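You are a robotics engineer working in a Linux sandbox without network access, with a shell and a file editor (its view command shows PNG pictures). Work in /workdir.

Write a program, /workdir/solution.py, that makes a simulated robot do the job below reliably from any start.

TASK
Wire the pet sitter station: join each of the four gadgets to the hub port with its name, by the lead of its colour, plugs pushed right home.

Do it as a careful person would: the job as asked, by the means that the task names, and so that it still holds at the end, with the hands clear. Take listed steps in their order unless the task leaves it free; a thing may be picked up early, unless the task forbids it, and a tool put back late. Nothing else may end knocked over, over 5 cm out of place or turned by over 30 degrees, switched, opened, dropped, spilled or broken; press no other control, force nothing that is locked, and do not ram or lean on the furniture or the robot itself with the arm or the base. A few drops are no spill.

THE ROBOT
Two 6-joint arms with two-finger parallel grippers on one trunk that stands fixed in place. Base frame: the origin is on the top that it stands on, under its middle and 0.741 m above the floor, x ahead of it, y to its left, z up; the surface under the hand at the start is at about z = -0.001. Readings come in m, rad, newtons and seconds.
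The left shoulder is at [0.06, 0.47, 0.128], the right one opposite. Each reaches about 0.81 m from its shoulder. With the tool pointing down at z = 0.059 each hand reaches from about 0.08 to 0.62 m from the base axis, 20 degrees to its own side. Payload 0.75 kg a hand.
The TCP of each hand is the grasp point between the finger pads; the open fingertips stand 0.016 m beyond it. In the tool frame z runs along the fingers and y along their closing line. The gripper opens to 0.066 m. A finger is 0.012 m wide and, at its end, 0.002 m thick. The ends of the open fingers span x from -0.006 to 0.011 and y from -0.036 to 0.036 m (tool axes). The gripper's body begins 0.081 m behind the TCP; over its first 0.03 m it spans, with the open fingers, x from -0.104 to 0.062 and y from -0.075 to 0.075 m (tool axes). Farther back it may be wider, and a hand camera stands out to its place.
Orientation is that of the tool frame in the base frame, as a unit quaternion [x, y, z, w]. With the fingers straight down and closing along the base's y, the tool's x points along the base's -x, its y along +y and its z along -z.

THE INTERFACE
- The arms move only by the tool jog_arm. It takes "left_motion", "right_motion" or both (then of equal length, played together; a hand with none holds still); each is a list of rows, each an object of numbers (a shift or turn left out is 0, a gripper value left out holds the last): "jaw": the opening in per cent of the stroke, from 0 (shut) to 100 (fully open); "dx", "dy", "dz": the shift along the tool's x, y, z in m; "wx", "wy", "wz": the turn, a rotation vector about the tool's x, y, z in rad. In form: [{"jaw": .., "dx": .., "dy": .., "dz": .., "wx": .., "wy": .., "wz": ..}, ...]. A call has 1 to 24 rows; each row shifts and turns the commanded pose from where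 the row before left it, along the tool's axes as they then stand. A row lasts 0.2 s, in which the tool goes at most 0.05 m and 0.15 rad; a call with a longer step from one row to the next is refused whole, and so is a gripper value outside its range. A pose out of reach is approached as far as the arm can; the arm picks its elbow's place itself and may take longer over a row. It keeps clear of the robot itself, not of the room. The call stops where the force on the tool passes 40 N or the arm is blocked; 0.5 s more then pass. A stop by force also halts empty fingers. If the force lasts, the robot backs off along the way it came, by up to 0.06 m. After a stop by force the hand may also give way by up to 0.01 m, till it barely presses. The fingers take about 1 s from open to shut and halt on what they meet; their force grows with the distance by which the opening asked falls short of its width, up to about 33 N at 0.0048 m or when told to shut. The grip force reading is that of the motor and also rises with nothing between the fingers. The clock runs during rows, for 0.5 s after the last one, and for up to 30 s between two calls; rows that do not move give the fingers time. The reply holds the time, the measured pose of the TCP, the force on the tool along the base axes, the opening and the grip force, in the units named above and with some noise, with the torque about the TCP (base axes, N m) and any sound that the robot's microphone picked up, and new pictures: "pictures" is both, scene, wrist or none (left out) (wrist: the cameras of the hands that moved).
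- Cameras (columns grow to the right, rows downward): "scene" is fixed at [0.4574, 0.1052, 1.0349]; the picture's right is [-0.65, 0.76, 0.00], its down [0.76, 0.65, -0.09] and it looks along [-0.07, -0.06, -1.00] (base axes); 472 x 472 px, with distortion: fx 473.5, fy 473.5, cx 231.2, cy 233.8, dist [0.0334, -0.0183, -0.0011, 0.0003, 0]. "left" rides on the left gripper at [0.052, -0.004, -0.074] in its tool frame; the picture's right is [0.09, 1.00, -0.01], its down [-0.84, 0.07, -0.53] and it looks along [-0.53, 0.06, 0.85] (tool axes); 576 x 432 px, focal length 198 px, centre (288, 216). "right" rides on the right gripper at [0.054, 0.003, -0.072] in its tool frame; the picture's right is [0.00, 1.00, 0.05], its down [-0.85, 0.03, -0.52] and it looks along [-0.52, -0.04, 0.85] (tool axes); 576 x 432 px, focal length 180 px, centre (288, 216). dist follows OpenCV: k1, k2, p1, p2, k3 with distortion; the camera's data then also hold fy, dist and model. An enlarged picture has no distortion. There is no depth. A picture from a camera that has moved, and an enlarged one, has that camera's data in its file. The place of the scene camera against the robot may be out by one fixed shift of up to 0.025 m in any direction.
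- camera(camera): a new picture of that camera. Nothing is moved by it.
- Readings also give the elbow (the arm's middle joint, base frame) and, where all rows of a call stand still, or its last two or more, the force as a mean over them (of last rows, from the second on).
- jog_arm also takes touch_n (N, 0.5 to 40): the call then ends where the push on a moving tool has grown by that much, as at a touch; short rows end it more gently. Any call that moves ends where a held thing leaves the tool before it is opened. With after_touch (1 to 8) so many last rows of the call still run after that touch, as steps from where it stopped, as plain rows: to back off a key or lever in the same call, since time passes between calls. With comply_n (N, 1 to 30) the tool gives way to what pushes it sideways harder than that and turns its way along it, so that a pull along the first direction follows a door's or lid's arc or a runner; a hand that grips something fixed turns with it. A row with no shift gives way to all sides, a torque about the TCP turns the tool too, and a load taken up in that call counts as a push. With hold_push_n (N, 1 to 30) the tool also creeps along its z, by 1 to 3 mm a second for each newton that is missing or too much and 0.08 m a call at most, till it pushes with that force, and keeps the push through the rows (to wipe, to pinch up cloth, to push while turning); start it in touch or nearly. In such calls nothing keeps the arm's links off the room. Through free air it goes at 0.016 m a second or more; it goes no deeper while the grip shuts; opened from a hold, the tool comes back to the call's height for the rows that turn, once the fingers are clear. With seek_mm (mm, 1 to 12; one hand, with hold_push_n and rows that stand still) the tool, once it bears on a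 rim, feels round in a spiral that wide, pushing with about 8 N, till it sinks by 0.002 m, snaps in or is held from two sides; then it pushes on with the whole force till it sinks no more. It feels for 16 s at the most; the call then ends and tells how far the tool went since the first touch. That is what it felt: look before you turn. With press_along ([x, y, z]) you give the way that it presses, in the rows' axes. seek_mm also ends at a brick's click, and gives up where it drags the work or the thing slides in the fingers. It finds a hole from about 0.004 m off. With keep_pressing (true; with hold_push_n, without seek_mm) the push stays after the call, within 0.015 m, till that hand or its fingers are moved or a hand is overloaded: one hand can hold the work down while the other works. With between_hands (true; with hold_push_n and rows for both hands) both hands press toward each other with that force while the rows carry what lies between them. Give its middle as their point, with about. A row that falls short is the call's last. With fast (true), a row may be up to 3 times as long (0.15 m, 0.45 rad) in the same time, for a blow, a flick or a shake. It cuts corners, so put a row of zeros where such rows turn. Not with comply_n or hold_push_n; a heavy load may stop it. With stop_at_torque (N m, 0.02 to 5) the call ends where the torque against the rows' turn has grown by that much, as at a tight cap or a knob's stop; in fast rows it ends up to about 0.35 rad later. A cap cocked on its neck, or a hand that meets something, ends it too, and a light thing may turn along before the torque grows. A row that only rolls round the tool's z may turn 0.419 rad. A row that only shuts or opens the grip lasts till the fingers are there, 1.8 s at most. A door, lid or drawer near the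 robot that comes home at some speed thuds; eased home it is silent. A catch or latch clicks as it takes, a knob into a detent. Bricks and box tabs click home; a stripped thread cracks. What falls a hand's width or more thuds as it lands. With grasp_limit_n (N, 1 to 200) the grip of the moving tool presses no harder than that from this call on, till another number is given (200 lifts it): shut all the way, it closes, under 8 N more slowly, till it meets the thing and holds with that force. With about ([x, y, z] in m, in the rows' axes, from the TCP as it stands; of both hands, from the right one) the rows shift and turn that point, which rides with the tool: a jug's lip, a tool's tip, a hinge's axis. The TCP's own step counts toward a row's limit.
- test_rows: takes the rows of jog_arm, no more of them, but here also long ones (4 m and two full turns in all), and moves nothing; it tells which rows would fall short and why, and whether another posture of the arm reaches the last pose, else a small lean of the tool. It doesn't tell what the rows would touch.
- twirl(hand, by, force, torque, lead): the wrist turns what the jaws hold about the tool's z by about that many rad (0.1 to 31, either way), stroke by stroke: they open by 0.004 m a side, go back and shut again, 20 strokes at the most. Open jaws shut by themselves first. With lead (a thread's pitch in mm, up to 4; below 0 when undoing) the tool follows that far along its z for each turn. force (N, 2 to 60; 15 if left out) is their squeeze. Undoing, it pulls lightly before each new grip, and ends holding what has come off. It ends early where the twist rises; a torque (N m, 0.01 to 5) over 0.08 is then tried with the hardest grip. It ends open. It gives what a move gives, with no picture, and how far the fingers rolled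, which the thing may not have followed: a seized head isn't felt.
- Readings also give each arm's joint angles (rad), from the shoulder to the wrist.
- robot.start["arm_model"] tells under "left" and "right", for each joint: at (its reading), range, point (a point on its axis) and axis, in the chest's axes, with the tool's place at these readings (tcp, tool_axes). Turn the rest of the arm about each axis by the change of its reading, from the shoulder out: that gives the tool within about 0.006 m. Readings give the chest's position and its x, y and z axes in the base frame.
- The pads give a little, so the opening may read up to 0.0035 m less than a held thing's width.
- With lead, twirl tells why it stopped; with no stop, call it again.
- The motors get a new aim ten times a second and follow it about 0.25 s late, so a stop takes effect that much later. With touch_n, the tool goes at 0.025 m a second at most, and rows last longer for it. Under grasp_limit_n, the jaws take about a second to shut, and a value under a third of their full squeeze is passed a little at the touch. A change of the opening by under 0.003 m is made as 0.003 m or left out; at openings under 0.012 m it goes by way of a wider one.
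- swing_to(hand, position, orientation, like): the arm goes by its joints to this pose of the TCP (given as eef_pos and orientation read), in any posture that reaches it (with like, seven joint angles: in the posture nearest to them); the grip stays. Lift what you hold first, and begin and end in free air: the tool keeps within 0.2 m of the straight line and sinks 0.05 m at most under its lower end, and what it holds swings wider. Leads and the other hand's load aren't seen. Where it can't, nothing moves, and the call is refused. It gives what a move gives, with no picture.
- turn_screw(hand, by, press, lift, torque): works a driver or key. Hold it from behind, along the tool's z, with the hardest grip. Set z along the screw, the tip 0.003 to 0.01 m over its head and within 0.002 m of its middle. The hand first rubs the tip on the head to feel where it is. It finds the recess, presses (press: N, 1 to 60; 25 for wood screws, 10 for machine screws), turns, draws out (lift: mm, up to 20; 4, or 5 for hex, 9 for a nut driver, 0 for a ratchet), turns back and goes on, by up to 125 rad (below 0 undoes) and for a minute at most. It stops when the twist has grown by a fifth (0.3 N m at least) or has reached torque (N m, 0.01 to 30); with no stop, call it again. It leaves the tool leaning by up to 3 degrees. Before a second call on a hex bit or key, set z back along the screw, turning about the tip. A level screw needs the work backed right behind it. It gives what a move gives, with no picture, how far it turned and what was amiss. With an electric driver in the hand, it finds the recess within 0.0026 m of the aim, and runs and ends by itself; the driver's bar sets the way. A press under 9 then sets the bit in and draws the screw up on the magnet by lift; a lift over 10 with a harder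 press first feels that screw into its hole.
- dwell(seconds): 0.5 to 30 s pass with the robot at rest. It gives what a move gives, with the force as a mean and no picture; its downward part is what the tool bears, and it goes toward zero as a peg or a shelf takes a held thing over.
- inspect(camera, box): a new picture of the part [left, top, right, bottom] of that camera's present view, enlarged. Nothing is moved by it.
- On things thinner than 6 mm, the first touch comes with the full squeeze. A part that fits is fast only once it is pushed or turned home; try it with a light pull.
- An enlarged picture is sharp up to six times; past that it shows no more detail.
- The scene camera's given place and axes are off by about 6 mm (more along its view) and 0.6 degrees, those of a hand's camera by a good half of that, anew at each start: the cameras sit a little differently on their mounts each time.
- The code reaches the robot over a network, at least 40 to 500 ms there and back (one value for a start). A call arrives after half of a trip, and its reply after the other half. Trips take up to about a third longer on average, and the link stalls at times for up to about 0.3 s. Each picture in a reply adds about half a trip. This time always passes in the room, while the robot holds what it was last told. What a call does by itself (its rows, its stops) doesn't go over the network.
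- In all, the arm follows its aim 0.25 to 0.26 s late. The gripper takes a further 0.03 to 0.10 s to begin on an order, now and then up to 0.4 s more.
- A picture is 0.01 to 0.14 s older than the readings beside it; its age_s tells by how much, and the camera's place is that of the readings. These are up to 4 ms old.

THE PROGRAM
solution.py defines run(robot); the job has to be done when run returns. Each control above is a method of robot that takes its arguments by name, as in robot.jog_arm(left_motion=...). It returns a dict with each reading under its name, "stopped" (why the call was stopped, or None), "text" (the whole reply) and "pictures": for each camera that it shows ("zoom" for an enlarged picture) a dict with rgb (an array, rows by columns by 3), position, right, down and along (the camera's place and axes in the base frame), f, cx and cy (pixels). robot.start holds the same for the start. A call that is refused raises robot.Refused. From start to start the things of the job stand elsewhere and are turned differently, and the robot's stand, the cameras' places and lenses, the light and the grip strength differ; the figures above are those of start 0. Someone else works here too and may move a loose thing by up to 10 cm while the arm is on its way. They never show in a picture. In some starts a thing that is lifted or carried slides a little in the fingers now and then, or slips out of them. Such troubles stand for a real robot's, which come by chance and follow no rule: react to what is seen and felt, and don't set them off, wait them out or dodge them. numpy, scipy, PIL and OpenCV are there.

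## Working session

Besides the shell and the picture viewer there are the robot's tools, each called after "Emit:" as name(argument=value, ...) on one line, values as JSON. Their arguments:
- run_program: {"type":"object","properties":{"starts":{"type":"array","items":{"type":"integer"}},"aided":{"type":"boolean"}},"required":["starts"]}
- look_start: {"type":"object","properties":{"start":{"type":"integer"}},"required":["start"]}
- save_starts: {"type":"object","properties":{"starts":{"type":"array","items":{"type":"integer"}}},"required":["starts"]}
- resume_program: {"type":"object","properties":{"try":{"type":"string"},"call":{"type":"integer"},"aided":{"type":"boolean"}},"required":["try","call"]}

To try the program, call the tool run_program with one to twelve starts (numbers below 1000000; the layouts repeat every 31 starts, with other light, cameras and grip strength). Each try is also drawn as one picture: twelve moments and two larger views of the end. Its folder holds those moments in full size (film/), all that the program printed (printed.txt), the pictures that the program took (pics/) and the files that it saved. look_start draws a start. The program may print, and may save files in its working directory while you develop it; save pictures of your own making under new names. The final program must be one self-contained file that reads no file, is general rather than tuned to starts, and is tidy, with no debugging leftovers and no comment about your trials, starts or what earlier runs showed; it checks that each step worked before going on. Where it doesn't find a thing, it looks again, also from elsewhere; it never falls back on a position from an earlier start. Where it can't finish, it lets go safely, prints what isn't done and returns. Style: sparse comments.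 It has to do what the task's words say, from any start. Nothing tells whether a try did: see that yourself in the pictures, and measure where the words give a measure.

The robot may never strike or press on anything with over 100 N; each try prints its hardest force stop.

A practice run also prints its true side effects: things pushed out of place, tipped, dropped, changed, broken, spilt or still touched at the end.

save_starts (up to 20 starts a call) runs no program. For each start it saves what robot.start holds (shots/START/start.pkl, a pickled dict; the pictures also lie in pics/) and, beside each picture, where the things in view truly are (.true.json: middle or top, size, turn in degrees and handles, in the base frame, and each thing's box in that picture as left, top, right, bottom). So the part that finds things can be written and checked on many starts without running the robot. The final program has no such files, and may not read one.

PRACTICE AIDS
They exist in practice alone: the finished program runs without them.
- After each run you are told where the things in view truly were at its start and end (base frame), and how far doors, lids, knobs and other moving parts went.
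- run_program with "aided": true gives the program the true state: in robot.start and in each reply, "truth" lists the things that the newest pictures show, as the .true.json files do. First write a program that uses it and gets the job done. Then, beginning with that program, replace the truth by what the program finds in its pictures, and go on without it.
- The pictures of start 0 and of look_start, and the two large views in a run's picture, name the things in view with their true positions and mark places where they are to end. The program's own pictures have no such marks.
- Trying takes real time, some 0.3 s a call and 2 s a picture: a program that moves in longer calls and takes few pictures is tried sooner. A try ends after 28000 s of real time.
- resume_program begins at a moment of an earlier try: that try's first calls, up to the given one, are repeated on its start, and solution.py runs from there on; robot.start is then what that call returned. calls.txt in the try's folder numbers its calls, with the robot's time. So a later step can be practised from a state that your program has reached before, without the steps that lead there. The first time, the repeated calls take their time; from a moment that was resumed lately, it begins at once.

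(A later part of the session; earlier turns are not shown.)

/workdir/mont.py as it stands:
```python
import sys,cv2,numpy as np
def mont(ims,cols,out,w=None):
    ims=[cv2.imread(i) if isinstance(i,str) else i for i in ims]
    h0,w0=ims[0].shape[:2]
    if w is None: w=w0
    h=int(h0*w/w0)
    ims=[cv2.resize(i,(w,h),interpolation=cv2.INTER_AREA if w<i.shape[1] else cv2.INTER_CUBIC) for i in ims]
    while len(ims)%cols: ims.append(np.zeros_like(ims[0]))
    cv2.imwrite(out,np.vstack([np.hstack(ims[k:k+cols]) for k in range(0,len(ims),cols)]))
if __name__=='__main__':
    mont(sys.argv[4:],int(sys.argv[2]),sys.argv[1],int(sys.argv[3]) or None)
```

View /workdir/v/m.png

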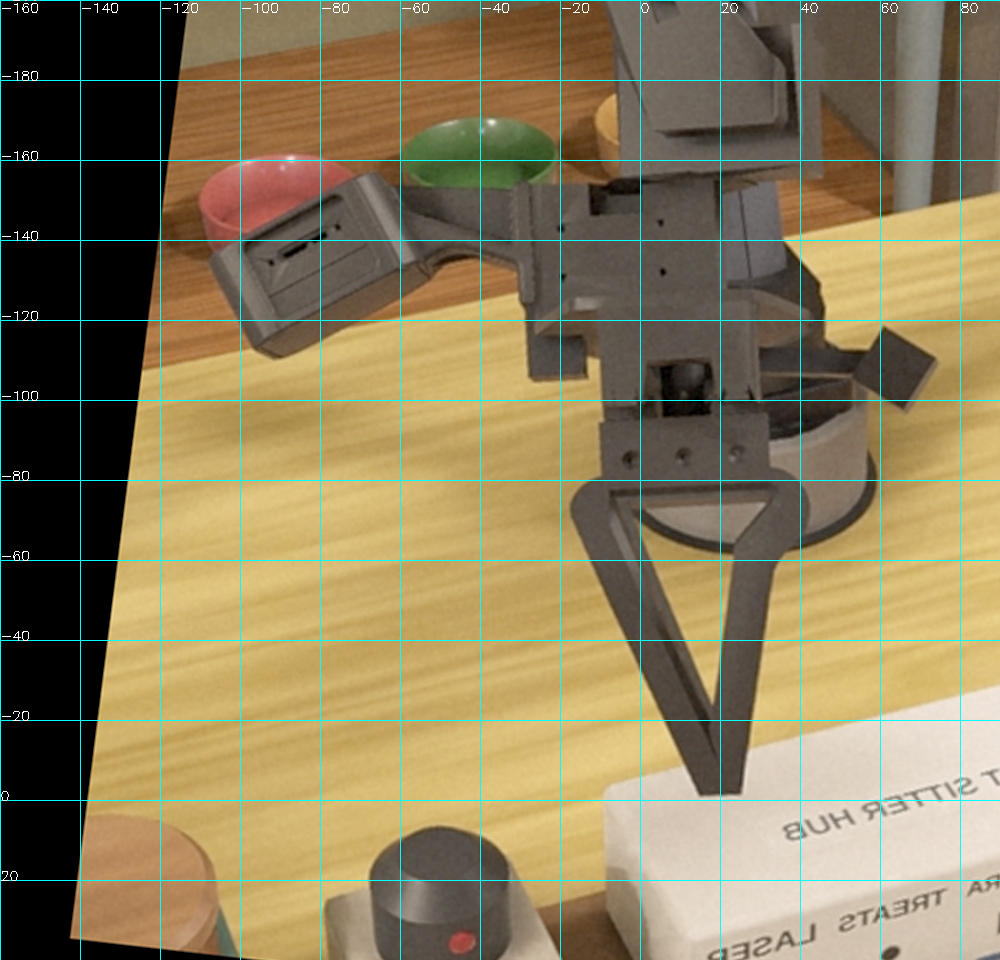

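View /workdir/v/m2.png

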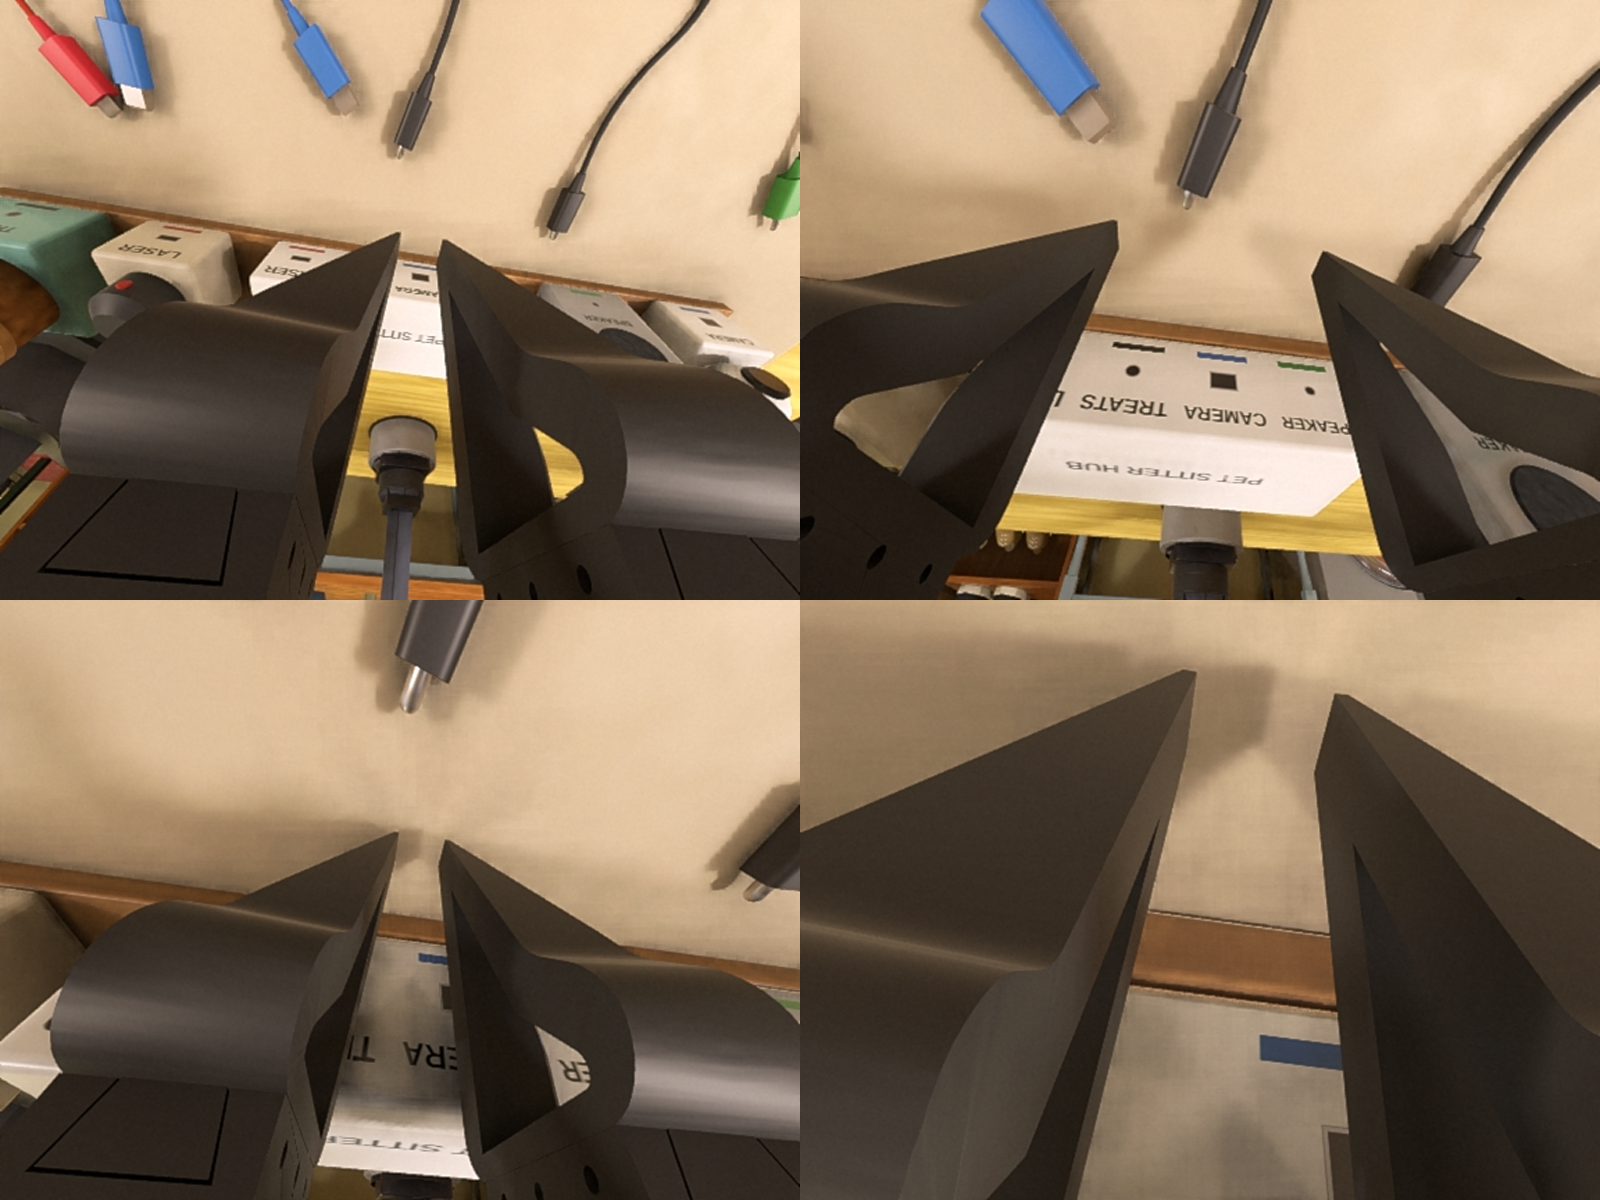

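```bash
cd /workdir && mkdir -p src && cat > src/k0.py <<'EOF'
import numpy as np, cv2, pickle
from scipy.spatial.transform import Rotation as Ro
def rot(v): return cv2.Rodrigues(np.asarray(v,float))[0]
def rotvec(R): return Ro.from_matrix(R).as_rotvec()
def rx(a): return rot([a,0,0])
def ry(a): return rot([0,a,0])
def rz(a): return rot([0,0,a])
def pose(R=np.eye(3),p=(0,0,0)):
    T=np.eye(4); T[:3,:3]=R; T[:3,3]=p; return T
inv=np.linalg.inv
L1,L2,L3,BEND=0.3059,0.3,0.1997,0.196
SIDE={'left':-1,'right':1}
def fk(h,q):
    s=SIDE[h]; A=rz(s*q[0]); B=A@ry(q[1]+q[2]); R=B@rz(s*q[3])@ry(q[4])@rz(s*q[5])
    p=np.array([0.06,-s*0.47,0.128])+L1*(A@ry(q[1]+BEND))[:,2]+L2*B[:,2]+L3*R[:,2]
    return pose(R,p)
def ik(h,T):
    s=SIDE[h]; w=T[:3,3]-L3*T[:3,2]-np.array([0.06,-s*0.47,0.128])
    a=np.arctan2(w[1],w[0]); d=np.linalg.norm(w)
    c=(d*d-L1*L1-L2*L2)/(2*L1*L2)
    if c>1: return None
    b=np.arccos(c); up=np.arctan2(np.hypot(w[0],w[1]),w[2])-np.arctan2(L2*np.sin(b),L1+L2*c)
    M=(rz(a)@ry(up+b)).T@T[:3,:3]
    return np.array([s*a,up-BEND,b+BEND,s*np.arctan2(M[1,2],M[0,2]),np.arccos(M[2,2]),s*np.arctan2(M[2,1],-M[2,0])])
def jac(h,q):
    T=fk(h,q); J=np.zeros((6,6))
    for j in range(6):
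        U=fk(h,q+1e-5*np.eye(6)[j]); J[:3,j]=(U[:3,3]-T[:3,3])/1e-5; J[3:,j]=rotvec(U[:3,:3]@T[:3,:3].T)/1e-5
    return J
def rpose(r,h): return pose(Ro.from_quat(r[h+'_orientation']).as_matrix(),r[h+'_eef_pos'])
def rq(r,h): return np.array(r[h+'_joint angles'])[[0,1,3,4,5,6]]
def rw(r,h): return np.r_[r[h+'_wrist_force'],r[h+'_torque']]
def campose(c):
    R=np.column_stack([c['right'],c['down'],c['along']]); u,_,v=np.linalg.svd(R)
    return pose(u@v,c['position'])
def row(A,B):
    D=inv(A)@B
    return dict(zip(('dx','dy','dz','wx','wy','wz'),map(float,np.r_[D[:3,3],rotvec(D[:3,:3])])))
def tool(p,yaw=0,pitch=0,roll=0):
    return pose(rz(yaw)@rx(roll)@ry(-pitch)@rx(np.pi),p)
class Rec:
    def __init__(s,robot): s.r=robot; s.start=robot.start; s.Refused=robot.Refused; s.log=[('start',{},robot.start,None)]; s.tag=None
    def __getattr__(s,n):
        def f(**k):
            r=getattr(s.r,n)(**k); s.log.append((n,k,r,s.tag)); return r
        return f
    def save(s): pickle.dump(s.log,open('log.pkl','wb'))
class Arm:
    def __init__(s,robot,h):
        s.robot=robot; s.h=h; s.r=robot.start; s.cmd=rpose(s.r,h)
    @property
    def T(s): return rpose(s.r,s.h)
    def play(s,poses,jaw=None,**k):
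        rows=[]
        for P in poses:
            rows.append(row(s.cmd,P)); s.cmd=P
        if jaw is not None: rows[0]['jaw']=jaw
        s.robot.tag=(s.h,s.cmd.copy())
        for i in range(0,len(rows),24):
            s.r=s.robot.jog_arm(**{s.h+'_motion':rows[i:i+24]},**k)
        if s.r['stopped']: print('STOP',s.r['stopped'])
        return s.r
    def line(s,T,step=0.03,A=None):
        A=s.cmd if A is None else A; w=rotvec(A[:3,:3].T@T[:3,:3]); d=T[:3,3]-A[:3,3]
        n=int(max(np.linalg.norm(d)/step,np.linalg.norm(w)/0.13))+1
        return [pose(A[:3,:3]@rot(w*t),A[:3,3]+d*t) for t in np.arange(1,n+1)/n]
    def go(s,T,step=0.03,**k): return s.play(s.line(T,step),**k)
    def jgo(s,T,**k):
        a=ik(s.h,s.cmd); b=ik(s.h,T); n=int(np.abs(b-a)@[1.6,1.6,1.3,1,1,1]/0.13)+1
        return s.play([fk(s.h,a+(b-a)*t) for t in np.arange(1,n+1)/n],**k)
np.set_printoptions(precision=4,suppress=True,linewidth=200)
EOF
cat > src/e1.py <<'EOF'
def run(robot):
    robot=Rec(robot); rng=np.random.default_rng(0)
    try:
        for h in ('left','right'):
            a=Arm(robot,h); s=SIDE[h]
            a.jgo(tool([0.42,-s*0.15,0.2]))
            q0=ik(h,a.cmd)
            for i in range(25):
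                a.go(fk(h,q0+rng.uniform(-1,1,6)*[0.03,0.03,0.03,0.08,0.08,0.12]))
                a.play([a.cmd]*4)
            for i in range(5):
                q=q0+rng.uniform(-1,1,6)*0.05
                a.go(fk(h,q))
                amp=np.array([0.02,0.015,0.02,0.03,0.03,0.04])*[1,1,-1,1,1,1]
                a.play([fk(h,q+amp*(1-k/20)*(-1)**k) for k in range(21)]+[fk(h,q)]*3)
            a.jgo(tool([0.35,-s*0.3,0.25]))
    finally: robot.save()
EOF
cat src/k0.py src/e1.py > solution.py
python3 -c "
exec(open('src/k0.py').read())
for i in range(31):
    r=pickle.load(open(f'shots/{i}/start.pkl','rb'))
    o=[]
    for h in SIDE:
        X=inv(rpose(r,h))@campose(r['pictures'][h])
        o+=[np.round(X[:3,3]*1000,1),np.round(X[:3,2],2),np.round(X[0,0],2)]
        if i<2: print(fk(h,rq(r,h))[:3,3]-r[h+'_eef_pos'], ik(h,rpose(r,h))-rq(r,h))
    print(i,*o)
"
```

```text
[ 0.0004 -0.0002 -0.0001] [ 0.0003 -0.0009  0.0009  0.0001  0.0008  0.0003]
[-0.     -0.      0.0007] [ 0.0011  0.0006  0.0015 -0.0029 -0.0002 -0.0003]
0 [ 51.2  -3.8 -74.6] [-0.53  0.06  0.85] 0.09 [ 54.    3.7 -71.5] [-0.52 -0.04  0.85] 0.0
[-0.0001 -0.0003 -0.0003] [-0.     -0.0012  0.0008 -0.0014 -0.0007  0.001 ]
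[ 0.0001 -0.0003 -0.0001] [ 0.0002 -0.0006  0.0006  0.0007 -0.0016  0.0014]
1 [ 52.5  -6.9 -71.3] [-0.61  0.02  0.79] 0.09 [ 48.4   1.7 -69.6] [-0.51  0.02  0.86] -0.06
2 [ 51.1  -7.9 -70.8] [-0.55 -0.03  0.83] -0.01 [ 52.1   8.4 -73.8] [-0.59  0.01  0.8 ] -0.02
3 [ 49.2  -2.8 -72.2] [-0.53  0.    0.85] 0.13 [ 48.   -0.1 -67.2] [-0.6   0.02  0.8 ] -0.07
4 [ 48.1  -3.7 -74.2] [-0.61 -0.03  0.79] 0.1 [ 45.2   0.5 -68.1] [-0.58 -0.11  0.81] -0.05
5 [ 49.9  -7.3 -72.8] [-0.56 -0.01  0.83] 0.05 [ 54.1  10.2 -73.8] [-0.53 -0.1   0.84] -0.06
6 [ 48.4  -8.2 -68.5] [-0.58  0.04  0.82] 0.15 [ 50.4  -2.2 -70.2] [-0.54 -0.05  0.84] -0.1
7 [ 48.    2.7 -70. ] [-0.6  -0.01  0.8 ] -0.04 [ 50.1  -0.5 -68.2] [-0.53 -0.05  0.84] -0.02
8 [ 46.2  -3.1 -69.7] [-0.57 -0.01  0.82] 0.12 [ 51.3   4.4 -68.5] [-0.59  0.02  0.81] -0.05
9 [ 44.3   3.2 -69. ] [-0.51  0.01  0.86] 0.05 [ 52.9   5.1 -69. ] [-0.53 -0.    0.85] -0.05
10 [ 50.8  -8.9 -69.7] [-0.63  0.05  0.77] 0.13 [ 55.2   1.8 -70.8] [-0.57 -0.    0.82] -0.05
11 [ 52.2  -6.3 -71.1] [-0.55  0.08  0.83] 0.06 [ 53.8   9.  -68.4] [-0.51 -0.05  0.86] -0.05
12 [ 48.8  -1.  -73.4] [-0.5   0.08  0.86] 0.17 [ 52.3  10.1 -70.7] [-0.59 -0.05  0.81] -0.08
13 [ 54.5  -1.4 -74.4] [-0.52  0.02  0.85] 0.03 [ 53.8  10.1 -69.4] [-0.6  -0.06  0.8 ] -0.09
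14 [ 47.2  -8.4 -70.1] [-0.62  0.05  0.78] 0.03 [ 51.9  -0.7 -70.2] [-0.58  0.02  0.82] -0.06
15 [ 51.7  -0.6 -68.9] [-0.64  0.03  0.77] 0.12 [ 50.9   4.5 -73.7] [-0.54 -0.05  0.84] -0.14
16 [ 47.7  -8.7 -72. ] [-0.52 -0.03  0.86] 0.03 [ 48.2   4.4 -68.1] [-0.59 -0.08  0.8 ] -0.01
17 [ 53.4  -3.5 -70.2] [-0.56  0.    0.83] 0.02 [ 52.7  -0.2 -70.8] [-0.59 -0.05  0.81] -0.05
18 [ 45.1  -9.  -70.5] [-0.54  0.08  0.83] 0.1 [ 54.6   6.8 -71.3] [-0.59 -0.1   0.8 ] -0.08
19 [ 49.3   2.1 -71.1] [-0.56  0.03  0.82] 0.14 [ 53.5   5.1 -70. ] [-0.55 -0.08  0.83] -0.12
20 [ 52.4  -5.8 -69.5] [-0.6   0.04  0.8 ] 0.07 [ 47.    1.8 -69.8] [-0.53 -0.07  0.85] -0.02
21 [ 48.5  -5.3 -70.2] [-0.6   0.09  0.8 ] 0.11 [ 48.   -2.7 -72.2] [-0.6  -0.08  0.8 ] -0.05
22 [ 48.4   0.6 -70.9] [-0.59 -0.03  0.81] -0.01 [ 48.2   7.9 -72.9] [-0.57 -0.06  0.82] -0.1
23 [ 54.   -9.2 -74.9] [-0.62  0.06  0.78] 0.01 [ 48.3   6.3 -71. ] [-0.52  0.01  0.85] -0.13
24 [ 53.   -4.1 -74.1] [-0.59  0.03  0.81] -0.01 [ 50.6   6.8 -68.2] [-0.51 -0.06  0.86] -0.03
25 [ 49.4  -0.9 -68.5] [-0.57 -0.01  0.82] 0.12 [ 48.2   7.9 -71.8] [-0.59 -0.08  0.8 ] -0.04
26 [ 44.8  -6.  -71.7] [-0.55 -0.02  0.84] 0.04 [ 47.2   8.2 -70.3] [-0.52 -0.05  0.85] -0.03
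27 [ 47.1  -9.4 -69.5] [-0.6   0.11  0.79] 0.17 [ 55.5   4.2 -70.7] [-0.54 -0.01  0.84] -0.05
28 [ 51.1  -8.1 -69.9] [-0.6 -0.   0.8] 0.03 [ 44.3  -0.  -67.9] [-0.54 -0.05  0.84] -0.13
29 [ 52.1  -6.7 -70.4] [-0.6   0.1   0.79] 0.16 [ 56.2   9.3 -72.5] [-0.58 -0.09  0.81] -0.17
30 [ 51.3  -6.4 -72.9] [-0.57  0.06  0.82] 0.15 [ 48.7   2.6 -69.8] [-0.62 -0.04  0.78] -0.12
```

Emit:
run_program(starts=[10,3])

```text
start 10: the program ran to its end; ended at 202 s after 126 calls; force stops 0; side effects: none; picture: runs/005_start10/film.png
truly, at the start (base frame, m): green lead middle [0.542, -0.204, 0.011]; green plug middle [0.467, -0.296, 0.015], turned 94.0 degrees; green plug middle [0.423, -0.197, 0.015], turned 121.0 degrees; black lead middle [0.508, -0.005, 0.011]; black plug middle [0.386, -0.051, 0.015], turned 95.0 degrees; black plug middle [0.421, 0.072, 0.015], turned 77.0 degrees; blue lead middle [0.532, 0.205, 0.011]; blue plug middle [0.438, 0.129, 0.015], turned 132.0 degrees; blue plug middle [0.421, 0.244, 0.015], turned 87.0 degrees; red lead middle [0.53, 0.378, 0.011]; red plug middle [0.409, 0.276, 0.015], turned 124.0 degrees; red plug middle [0.452, 0.455, 0.015], turned 97.0 degrees; pet sitter station middle [0.281, 0.068, 0.066], turned 91.0 degrees; wiring board middle [0.401, 0.07, 0.004], turned 91.0 degrees
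truly, at the end (base frame, m): green lead middle [0.542, -0.204, 0.011]; green plug middle [0.467, -0.296, 0.015], turned 94.0 degrees; green plug middle [0.423, -0.197, 0.015], turned 121.0 degrees; black lead middle [0.508, -0.005, 0.011]; black plug middle [0.386, -0.051, 0.015], turned 95.0 degrees; black plug middle [0.421, 0.072, 0.015], turned 77.0 degrees; blue lead middle [0.532, 0.205, 0.011]; blue plug middle [0.438, 0.129, 0.015], turned 132.0 degrees; blue plug middle [0.421, 0.244, 0.015], turned 87.0 degrees; red lead middle [0.53, 0.378, 0.011]; red plug middle [0.409, 0.276, 0.015], turned 124.0 degrees; red plug middle [0.452, 0.455, 0.015], turned 97.0 degrees; pet sitter station middle [0.281, 0.068, 0.066], turned 91.0 degrees; wiring board middle [0.401, 0.07, 0.004], turned 91.0 degrees

start 3: the program ran to its end; ended at 206 s after 126 calls; force stops 0; side effects: none; picture: runs/005_start3/film.png
truly, at the start (base frame, m): green lead middle [0.572, -0.225, 0.005]; green plug middle [0.474, -0.289, 0.009], turned 100.0 degrees; green plug middle [0.455, -0.185, 0.009], turned 80.0 degrees; black lead middle [0.546, -0.05, 0.005]; black plug middle [0.432, -0.085, 0.009], turned 50.0 degrees; black plug middle [0.47, 0.044, 0.009], turned 88.0 degrees; blue lead middle [0.526, 0.231, 0.005]; blue plug middle [0.471, 0.105, 0.009], turned 125.0 degrees; blue plug middle [0.405, 0.251, 0.009], turned 142.0 degrees; red lead middle [0.509, 0.407, 0.005]; red plug middle [0.426, 0.305, 0.009], turned 100.0 degrees; red plug middle [0.415, 0.409, 0.009], turned 142.0 degrees; pet sitter station middle [0.324, 0.063, 0.058], turned 93.0 degrees; wiring board middle [0.444, 0.069, -0.003], turned 93.0 degrees
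truly, at the end (base frame, m): green lead middle [0.572, -0.225, 0.005]; green plug middle [0.474, -0.289, 0.009], turned 100.0 degrees; green plug middle [0.455, -0.185, 0.009], turned 80.0 degrees; black lead middle [0.546, -0.05, 0.005]; black plug middle [0.432, -0.085, 0.009], turned 50.0 degrees; black plug middle [0.47, 0.044, 0.009], turned 88.0 degrees; blue lead middle [0.526, 0.231, 0.005]; blue plug middle [0.471, 0.105, 0.009], turned 125.0 degrees; blue plug middle [0.405, 0.251, 0.009], turned 142.0 degrees; red lead middle [0.509, 0.407, 0.005]; red plug middle [0.426, 0.305, 0.009], turned 100.0 degrees; red plug middle [0.415, 0.409, 0.009], turned 142.0 degrees; pet sitter station middle [0.324, 0.063, 0.058], turned 93.0 degrees; wiring board middle [0.444, 0.069, -0.003], turned 93.0 degrees
```

```bash
cd /workdir && python3 -c "
exec(open('src/k0.py').read())
for d in ('005_start10','005_start3'):
  L=pickle.load(open(f'runs/{d}/log.pkl','rb'))
  for h in SIDE:
    E=[(k,r,t) for n,k,r,t in L[1:] if t[0]==h]
    S=[(ik(h,t[1])-rq(r,h), -jac(h,rq(r,h)).T@rw(r,h), rq(r,h)) for k,r,t in E if len(k[h+'_motion'])==4 and abs(k[h+'_motion'][0]['dx'])<1e-9]
    e=np.array([s[0] for s in S]); tau=np.array([s[1] for s in S]); q=np.array([s[2] for s in S])
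    print(d,h); print(' lo',np.percentile(e,15,axis=0),'hi',np.percentile(e,85,axis=0)); print(' kp',np.array([np.polyfit(e[:,j],tau[:,j],1)[0] for j in range(6)]),'off',np.array([np.polyfit(e[:,j],tau[:,j],1)[1] for j in range(6)]))
    if d=='005_start10' and h=='left': print(np.c_[np.diff(q,axis=0),e[1:]][:12])
    for k,r,t in E:
        if len(k[h+'_motion'])==24 : print('  dith',ik(h,t[1])-rq(r,h),(t[1][:3,3]-r[h+'_eef_pos'])*1000)
"
```

```text
005_start10 left
 lo [-0.0039 -0.0209 -0.006  -0.0048 -0.0062 -0.0037] hi [0.0053 0.0032 0.0157 0.0023 0.0043 0.0104]
 kp [19.2529 11.1973 57.9225 -1.639   5.9414  4.2915] off [-0.0554  0.0161 -0.277  -0.0137  0.0248 -0.0011]
[[ 0.      0.014   0.014   0.145   0.     -0.204   0.002   0.0064  0.0105 -0.0024  0.0006 -0.0033]
 [ 0.009  -0.012   0.008  -0.121   0.012   0.117   0.0081 -0.0234  0.0137 -0.0029 -0.0038  0.009 ]
 [-0.028   0.002  -0.024  -0.007  -0.032   0.018   0.0026 -0.002  -0.0044 -0.0041 -0.0026  0.0164]
 [ 0.016  -0.002   0.047   0.129   0.      0.01    0.0056 -0.0024  0.0067  0.0039 -0.0002  0.0072]
 [ 0.003   0.002  -0.033  -0.033  -0.026  -0.071   0.0069 -0.0041 -0.012  -0.0046  0.0001 -0.0035]
 [ 0.      0.021   0.031  -0.061   0.002  -0.002  -0.0052  0.005   0.0049 -0.0018  0.0055  0.0013]
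 [ 0.     -0.007  -0.021   0.08   -0.051   0.07    0.0013 -0.0211 -0.0066  0.0034  0.0014  0.0036]
 [-0.024   0.007   0.004  -0.097   0.102  -0.131  -0.0053  0.0016  0.0131 -0.0037  0.0033 -0.0009]
 [ 0.005  -0.025   0.003   0.082  -0.105   0.      0.0048 -0.0144 -0.0101  0.0034  0.005  -0.0025]
 [ 0.002   0.002  -0.022  -0.023   0.012   0.136   0.0069 -0.0135 -0.0097 -0.0081  0.0039  0.0103]
 [ 0.      0.028  -0.002  -0.079   0.061   0.063  -0.0054  0.0031  0.0088 -0.0051 -0.0043  0.0086]
 [ 0.005   0.      0.012   0.046  -0.007   0.017   0.0041  0.0039  0.0049  0.      0.0013  0.0079]]
  dith [-0.0534  0.1126 -0.1101  0.002  -0.0129 -1.041 ] [ 39.5  -2.7 -19.7]
  dith [-0.0014 -0.0119  0.0048 -0.0057 -0.0025  0.0003] [-0.2024  2.1623  4.3542]
  dith [ 0.     -0.0077 -0.0026 -0.0001 -0.0008  0.002 ] [0.5053 0.6492 4.1105]
  dith [-0.0005 -0.0047 -0.0095 -0.0021  0.0061  0.0024] [0.9269 0.1939 5.4918]
  dith [ 0.0008 -0.0133  0.0013  0.0005 -0.0033  0.0053] [-0.6717 -0.0282  5.9849]
  dith [ 0.0007 -0.0042  0.0027 -0.0012  0.0057  0.0049] [-1.3149  1.5359  1.122 ]
005_start10 right
 lo [-0.0045 -0.0136 -0.0131 -0.0074 -0.0009 -0.0044] hi [ 0.0065  0.0094  0.0087 -0.0016  0.0077  0.0086]
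 kp [17.759  11.4338 45.9958 21.1756 34.9512  7.0932] off [-0.0532 -0.1596 -0.0035  0.072  -0.1669 -0.0127]
  dith [-0.0744 -0.0424  0.1039 -0.002  -0.0789 -1.061 ] [ 21.7 -29.1 -10. ]
  dith [ 0.001  -0.0095 -0.0049 -0.0006  0.0004  0.0044] [-0.1907  0.3091  6.3104]
  dith [ 0.0016 -0.0017 -0.0019  0.0008 -0.0007  0.0043] [-0.5701  1.1143  1.5499]
  dith [ 0.0033 -0.0038  0.004  -0.0026  0.0057  0.0045] [-1.268  -0.6367  0.8851]
  dith [ 0.0001 -0.0052  0.0053 -0.0048  0.0051  0.0027] [-0.708  -2.0669  1.4019]
  dith [ 0.0023 -0.0101  0.0015 -0.0049 -0.0047  0.0039] [-0.5195 -0.093   4.7073]
005_start3 left
 lo [-0.0014 -0.0189 -0.008  -0.007  -0.006  -0.0041] hi [ 0.0073  0.0046  0.0113 -0.0007  0.0028  0.0055]
 kp [ 1.9915 17.9366 34.3529  7.6958 25.6319  6.6681] off [ 0.1155  0.0251 -0.1445  0.0746  0.0354 -0.0079]
  dith [-0.0514  0.1326 -0.1421  0.002   0.0011 -1.101 ] [ 42.1  -7.  -19.2]
  dith [ 0.0026 -0.0109 -0.0082 -0.0037  0.0015  0.0013] [-0.2024 -0.4377  7.6542]
  dith [ 0.     -0.0067 -0.0046 -0.0021 -0.0018  0.001 ] [1.1053 0.1492 4.9105]
  dith [-0.0005  0.0023  0.0025 -0.0051 -0.0029  0.0004] [ 1.0269  0.5939 -1.2082]
  dith [-0.0012 -0.0083 -0.0057 -0.0045 -0.0013  0.0003] [1.5283 0.4718 6.1849]
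  dith [ 0.0037 -0.0022  0.0097 -0.0012 -0.0033 -0.0011] [-1.7149 -0.5641 -1.678 ]
005_start3 right
 lo [-0.0052 -0.0177 -0.0103 -0.0062 -0.0067 -0.0034] hi [0.0049 0.0065 0.011  0.0004 0.0072 0.0077]
 kp [ 3.4134 11.1811 34.3931 -2.7962  3.5209  4.0026] off [-0.0065 -0.155  -0.2175 -0.0178 -0.059  -0.0117]
  dith [-0.0444  0.0346 -0.0161  0.     -0.0219 -0.755 ] [ 21.8  -9.  -10.8]
  dith [ 0.001  -0.0145  0.0021 -0.0076  0.0044  0.0054] [-1.2907 -1.8909  6.4104]
  dith [ 0.0036 -0.0037 -0.0079 -0.0012  0.0013  0.0043] [-0.4701  1.5143  3.5499]
  dith [ 0.0033 -0.0048 -0.002  -0.0046 -0.0003  0.0065] [-0.268   0.3633  3.1851]
  dith [ 0.0021 -0.0022 -0.0057 -0.0038  0.0051  0.0047] [-0.008   0.4331  3.0019]
  dith [ 0.0043 -0.0071 -0.0055 -0.0069  0.0083  0.0079] [-1.2195  0.107   4.7073]
```

```bash
cd /workdir && cat > src/e2.py <<'EOF'
import time
def proj(c,P):
    d=(np.asarray(P)-c['position']); z=d@c['along']
    return np.stack([c['cx']+c['f']*(d@c['right'])/z, c['cy']+c['f']*(d@c['down'])/z],-1)
def ap(T,P): return np.asarray(P)@T[:3,:3].T+T[:3,3]
def zoom(robot,name,c,P):
    uv=proj(c,P); H,W=c['rgb'].shape[:2]
    lo=np.clip(uv.min(0),0,[W-8,H-8]); hi=np.clip(uv.max(0),lo+8,[W,H])
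    return robot.inspect(camera=name,box=[int(lo[0]),int(lo[1]),int(hi[0]),int(hi[1])])['pictures']['zoom']
def run(robot):
    robot=Rec(robot); t0=time.time()
    try:
        st=[t for t in robot.start['truth'] if t['name'].startswith('pet')][0]
        S=pose(rz(np.radians(st['yaw']-90)),st['centre'][:2]+[st['foot_top_z'][0]])
        arms={h:Arm(robot,h) for h in SIDE}
        for h,a in arms.items(): a.jgo(fk(h,np.array([-0.5,-0.3,1.6,0,1.8,-2.2])))
        sc=robot.camera(camera='scene')['pictures']['scene']
        for u in (-0.29,0,0.29):
            zoom(robot,'scene',sc,ap(S,[[x,u+y,0] for x in (-0.05,0.3) for y in (-0.17,0.17)]))
        for h,a in arms.items():
            s=SIDE[h]
            for v,u,z in ((0.13,-s*0.2,0.2),(0.14,-s*0.21,0.07),(0.12,-s*0.1,0.06),(0.11,0,0.06),(0.14,-s*0.2,0.22)):
                for pit in range(0,45,3):
                    T=S@tool([v,u,z],0,np.radians(pit)); q=ik(h,T)
                    if q is not None and q[2]>0.6: break
                a.jgo(T); a.play([a.cmd],pictures='wrist')
            a.jgo(fk(h,np.array([-0.5,-0.3,1.6,0,1.8,-2.2])))
    finally: robot.save(); print(time.time()-t0)
EOF
cat src/k0.py src/e2.py > solution.py
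```

```text
(no output)
```

Emit:
run_program(starts=[0,3,10,19,25], aided=true)

```text
start 0: the program ran to its end; ended at 98 s after 36 calls; force stops 0; side effects: none; picture: runs/006_start0/film.png
truly, at the start (base frame, m): green lead middle [0.493, -0.222, 0.012]; green plug middle [0.383, -0.309, 0.016], turned 95.0 degrees; green plug middle [0.405, -0.195, 0.016], turned 130.0 degrees; black lead middle [0.519, -0.008, 0.012]; black plug middle [0.452, -0.112, 0.016], turned 95.0 degrees; black plug middle [0.393, 0.048, 0.016], turned 120.0 degrees; blue lead middle [0.519, 0.151, 0.012]; blue plug middle [0.423, 0.09, 0.016], turned 89.0 degrees; blue plug middle [0.397, 0.217, 0.016], turned 78.0 degrees; red lead middle [0.498, 0.35, 0.012]; red plug middle [0.396, 0.263, 0.016], turned 104.0 degrees; red plug middle [0.39, 0.398, 0.016], turned 96.0 degrees; pet sitter station middle [0.31, 0.06, 0.067], turned 89.0 degrees; wiring board middle [0.43, 0.058, 0.004], turned 89.0 degrees
truly, at the end (base frame, m): green lead middle [0.493, -0.222, 0.012]; green plug middle [0.383, -0.309, 0.016], turned 95.0 degrees; green plug middle [0.405, -0.195, 0.016], turned 130.0 degrees; black lead middle [0.519, -0.008, 0.012]; black plug middle [0.452, -0.112, 0.016], turned 95.0 degrees; black plug middle [0.393, 0.048, 0.016], turned 120.0 degrees; blue lead middle [0.519, 0.151, 0.012]; blue plug middle [0.423, 0.09, 0.016], turned 89.0 degrees; blue plug middle [0.397, 0.217, 0.016], turned 78.0 degrees; red lead middle [0.498, 0.35, 0.012]; red plug middle [0.396, 0.263, 0.016], turned 104.0 degrees; red plug middle [0.39, 0.398, 0.016], turned 96.0 degrees; tea towel middle [0.615, -0.729, 0.141], its own corners [[0.777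, -0.848, 0.139], [0.776, -0.844, 0.141], [0.769, -0.845, 0.142], [0.764, -0.845, 0.144]], 27% lying open
63.45547151565552

start 3: the program ran to its end; ended at 92 s after 35 calls; force stops 0; side effects: none; picture: runs/006_start3/film.png
truly, at the start (base frame, m): green lead middle [0.572, -0.225, 0.005]; green plug middle [0.474, -0.289, 0.009], turned 100.0 degrees; green plug middle [0.455, -0.185, 0.009], turned 80.0 degrees; black lead middle [0.546, -0.05, 0.005]; black plug middle [0.432, -0.085, 0.009], turned 50.0 degrees; black plug middle [0.47, 0.044, 0.009], turned 88.0 degrees; blue lead middle [0.526, 0.231, 0.005]; blue plug middle [0.471, 0.105, 0.009], turned 125.0 degrees; blue plug middle [0.405, 0.251, 0.009], turned 142.0 degrees; red lead middle [0.509, 0.407, 0.005]; red plug middle [0.426, 0.305, 0.009], turned 100.0 degrees; red plug middle [0.415, 0.409, 0.009], turned 142.0 degrees; pet sitter station middle [0.324, 0.063, 0.058], turned 93.0 degrees; wiring board middle [0.444, 0.069, -0.003], turned 93.0 degrees
truly, at the end (base frame, m): green lead middle [0.572, -0.225, 0.005]; green plug middle [0.474, -0.289, 0.009], turned 99.0 degrees; green plug middle [0.455, -0.185, 0.009], turned 80.0 degrees; black lead middle [0.546, -0.05, 0.005]; black plug middle [0.432, -0.085, 0.009], turned 50.0 degrees; black plug middle [0.47, 0.044, 0.009], turned 88.0 degrees; blue lead middle [0.526, 0.231, 0.005]; blue plug middle [0.471, 0.105, 0.009], turned 125.0 degrees; blue plug middle [0.405, 0.251, 0.009], turned 142.0 degrees; red lead middle [0.509, 0.407, 0.005]; red plug middle [0.426, 0.305, 0.009], turned 100.0 degrees; red plug middle [0.415, 0.409, 0.009], turned 142.0 degrees
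60.25860929489136

start 10: the program ran to its end; ended at 91 s after 36 calls; force stops 0; side effects: none; picture: runs/006_start10/film.png
truly, at the start (base frame, m): green lead middle [0.542, -0.204, 0.011]; green plug middle [0.467, -0.296, 0.015], turned 94.0 degrees; green plug middle [0.423, -0.197, 0.015], turned 121.0 degrees; black lead middle [0.508, -0.005, 0.011]; black plug middle [0.386, -0.051, 0.015], turned 95.0 degrees; black plug middle [0.421, 0.072, 0.015], turned 77.0 degrees; blue lead middle [0.532, 0.205, 0.011]; blue plug middle [0.438, 0.129, 0.015], turned 132.0 degrees; blue plug middle [0.421, 0.244, 0.015], turned 87.0 degrees; red lead middle [0.53, 0.378, 0.011]; red plug middle [0.409, 0.276, 0.015], turned 124.0 degrees; red plug middle [0.452, 0.455, 0.015], turned 97.0 degrees; pet sitter station middle [0.281, 0.068, 0.066], turned 91.0 degrees; wiring board middle [0.401, 0.07, 0.004], turned 91.0 degrees
truly, at the end (base frame, m): green lead middle [0.542, -0.204, 0.011]; green plug middle [0.467, -0.296, 0.015], turned 94.0 degrees; green plug middle [0.423, -0.197, 0.015], turned 121.0 degrees; black lead middle [0.508, -0.005, 0.011]; black plug middle [0.386, -0.051, 0.015], turned 95.0 degrees; black plug middle [0.421, 0.072, 0.015], turned 77.0 degrees; blue lead middle [0.532, 0.205, 0.011]; blue plug middle [0.438, 0.129, 0.015], turned 132.0 degrees; blue plug middle [0.421, 0.244, 0.015], turned 87.0 degrees; red lead middle [0.53, 0.378, 0.011]; red plug middle [0.409, 0.276, 0.015], turned 124.0 degrees; red plug middle [0.452, 0.455, 0.015], turned 97.0 degrees; tea towel middle [0.659, -0.694, 0.141], its own corners [[0.827, -0.805, 0.139], [0.826, -0.8, 0.141], [0.819, -0.802, 0.142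], [0.814, -0.801, 0.144]], 27% lying open
59.21458554267883

start 19: the program crashed; ended at 76 s after 30 calls; force stops 0; side effects: none; picture: runs/006_start19/film.png
truly, at the start (base frame, m): green lead middle [0.65, -0.223, 0.004]; green plug middle [0.588, -0.318, 0.008], turned 149.0 degrees; green plug middle [0.528, -0.232, 0.008], turned 120.0 degrees; black lead middle [0.615, -0.061, 0.004]; black plug middle [0.523, -0.118, 0.008], turned 57.0 degrees; black plug middle [0.515, -0.022, 0.008], turned 124.0 degrees; blue lead middle [0.689, 0.159, 0.003]; blue plug middle [0.586, 0.075, 0.008], turned 100.0 degrees; blue plug middle [0.578, 0.22, 0.008], turned 87.0 degrees; red lead middle [0.584, 0.355, 0.004]; red plug middle [0.508, 0.268, 0.008], turned 105.0 degrees; red plug middle [0.453, 0.426, 0.008], turned 74.0 degrees; pet sitter station middle [0.43, 0.026, 0.059], turned 94.0 degrees; wiring board middle [0.55, 0.034, -0.004], turned 94.0 degrees
truly, at the end (base frame, m): green lead middle [0.65, -0.223, 0.004]; green plug middle [0.588, -0.318, 0.008], turned 149.0 degrees; green plug middle [0.528, -0.232, 0.008], turned 120.0 degrees; black lead middle [0.615, -0.061, 0.004]; black plug middle [0.523, -0.118, 0.008], turned 57.0 degrees; black plug middle [0.515, -0.022, 0.008], turned 124.0 degrees; blue lead middle [0.689, 0.159, 0.003]; blue plug middle [0.586, 0.075, 0.008], turned 100.0 degrees; blue plug middle [0.578, 0.22, 0.008], turned 87.0 degrees; red lead middle [0.584, 0.355, 0.004]; red plug middle [0.508, 0.268, 0.008], turned 105.0 degrees; red plug middle [0.453, 0.426, 0.008], turned 74.0 degrees; wiring board middle [0.55, 0.034, -0.004], turned 94.0 degrees; pet sitter station middle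 [0.43, 0.026, 0.059], turned 94.0 degrees
48.7576220035553
Traceback (most recent call last):
  File "solution.py", line 97, in run
    a.jgo(T); a.play([a.cmd],pictures='wrist')
    ~~~~~^^^
  File "solution.py", line 69, in jgo
    a=ik(s.h,s.cmd); b=ik(s.h,T); n=int(np.abs(b-a)@[1.6,1.6,1.3,1,1,1]/0.13)+1
                                               ~^~
TypeError: unsupported operand type(s) for -: 'NoneType' and 'float'

start 25: the program ran to its end; ended at 95 s after 35 calls; force stops 0; side effects: none; picture: runs/006_start25/film.png
truly, at the start (base frame, m): green lead middle [0.451, -0.278, 0.006]; green plug middle [0.353, -0.372, 0.01], turned 114.0 degrees; green plug middle [0.341, -0.232, 0.01], turned 78.0 degrees; black lead middle [0.442, -0.049, 0.006]; black plug middle [0.364, -0.154, 0.01], turned 135.0 degrees; black plug middle [0.343, -0.055, 0.01], turned 139.0 degrees; blue lead middle [0.458, 0.119, 0.006]; blue plug middle [0.352, 0.017, 0.01], turned 132.0 degrees; blue plug middle [0.372, 0.14, 0.01], turned 122.0 degrees; red lead middle [0.442, 0.286, 0.006]; red plug middle [0.317, 0.224, 0.01], turned 105.0 degrees; red plug middle [0.363, 0.378, 0.01], turned 64.0 degrees; pet sitter station middle [0.216, 0.023, 0.059], turned 89.0 degrees; wiring board middle [0.336, 0.021, -0.001], turned 89.0 degrees
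truly, at the end (base frame, m): green lead middle [0.451, -0.278, 0.006]; green plug middle [0.353, -0.372, 0.01], turned 114.0 degrees; green plug middle [0.341, -0.232, 0.01], turned 78.0 degrees; black lead middle [0.442, -0.049, 0.006]; black plug middle [0.364, -0.154, 0.01], turned 135.0 degrees; black plug middle [0.343, -0.055, 0.01], turned 139.0 degrees; blue lead middle [0.458, 0.119, 0.006]; blue plug middle [0.352, 0.017, 0.01], turned 132.0 degrees; blue plug middle [0.372, 0.14, 0.01], turned 122.0 degrees; red lead middle [0.442, 0.286, 0.006]; red plug middle [0.317, 0.224, 0.01], turned 105.0 degrees; red plug middle [0.363, 0.378, 0.01], turned 64.0 degrees; tea towel middle [0.605, -0.744, 0.136], its own corners [[0.774, -0.854, 0.134], [0.773, -0.85, 0.136], [0.766, -0.851, 0.137], [0.761, -0.851, 0.139]], 27% lying open
61.197786808013916
```

```bash
cd /workdir; python3 -c "
import pickle,glob
from mont import *
ims=[]
for d in (0,3,19,25):
    L=pickle.load(open(f'runs/006_start{d}/log.pkl','rb'))
    P=[p['rgb'][...,::-1] for n,k,r,t in L[1:] for c,p in r['pictures'].items() if c in('left','right')]
    ims+=[P[1],P[3],P[6],P[8]]
mont(ims,4,'v/m.png',500)
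"
```

```text
Traceback (most recent call last):
  File "<string>", line 8, in <module>
    ims+=[P[1],P[3],P[6],P[8]]
                         ~^^^
IndexError: list index out of range
```

View /workdir/v/m.png

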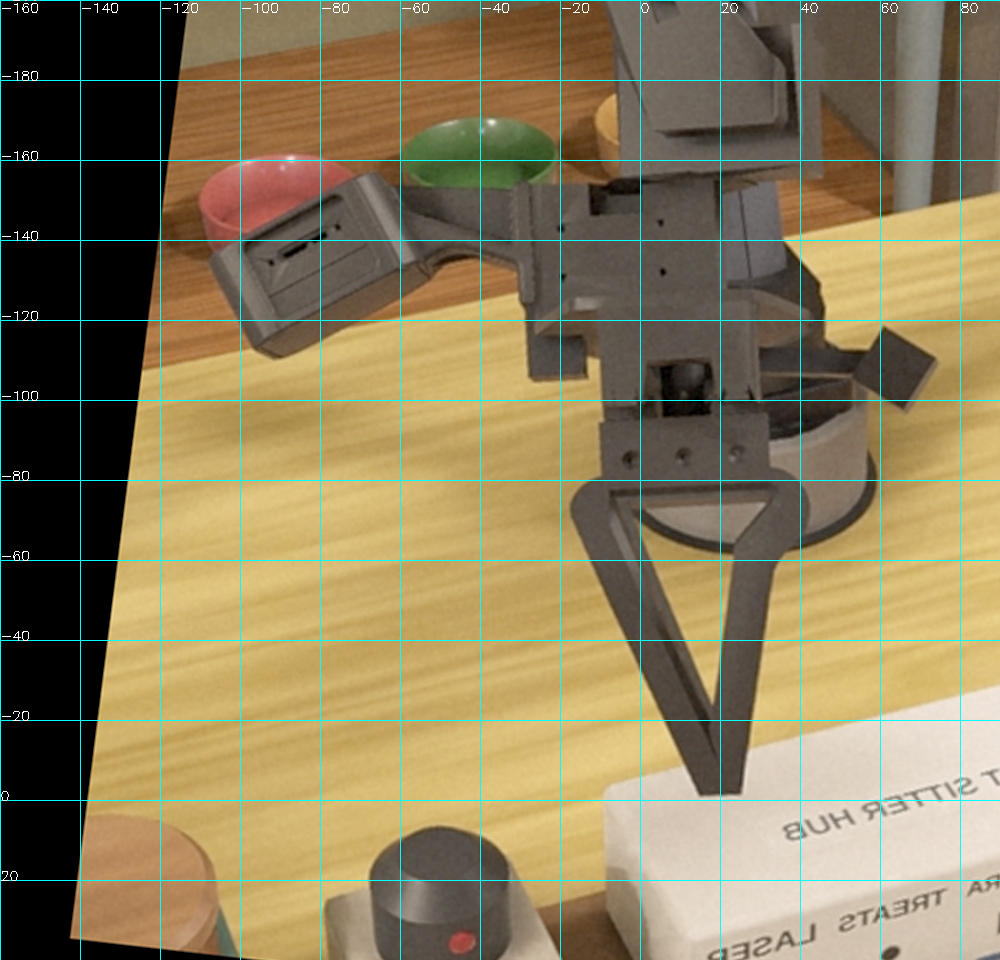

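```bash
cd /workdir && python3 -c "
import pickle,glob
from mont import *
ims=[]
for d in (0,3,25):
    L=pickle.load(open(f'runs/006_start{d}/log.pkl','rb'))
    P=[p['rgb'][...,::-1] for n,k,r,t in L[1:] for c,p in r['pictures'].items() if c in('left','right')]
    ims+=[P[1],P[3],P[6],P[8]]
mont(ims,4,'v/m.png',480)
"
```

```text
(no output)
```

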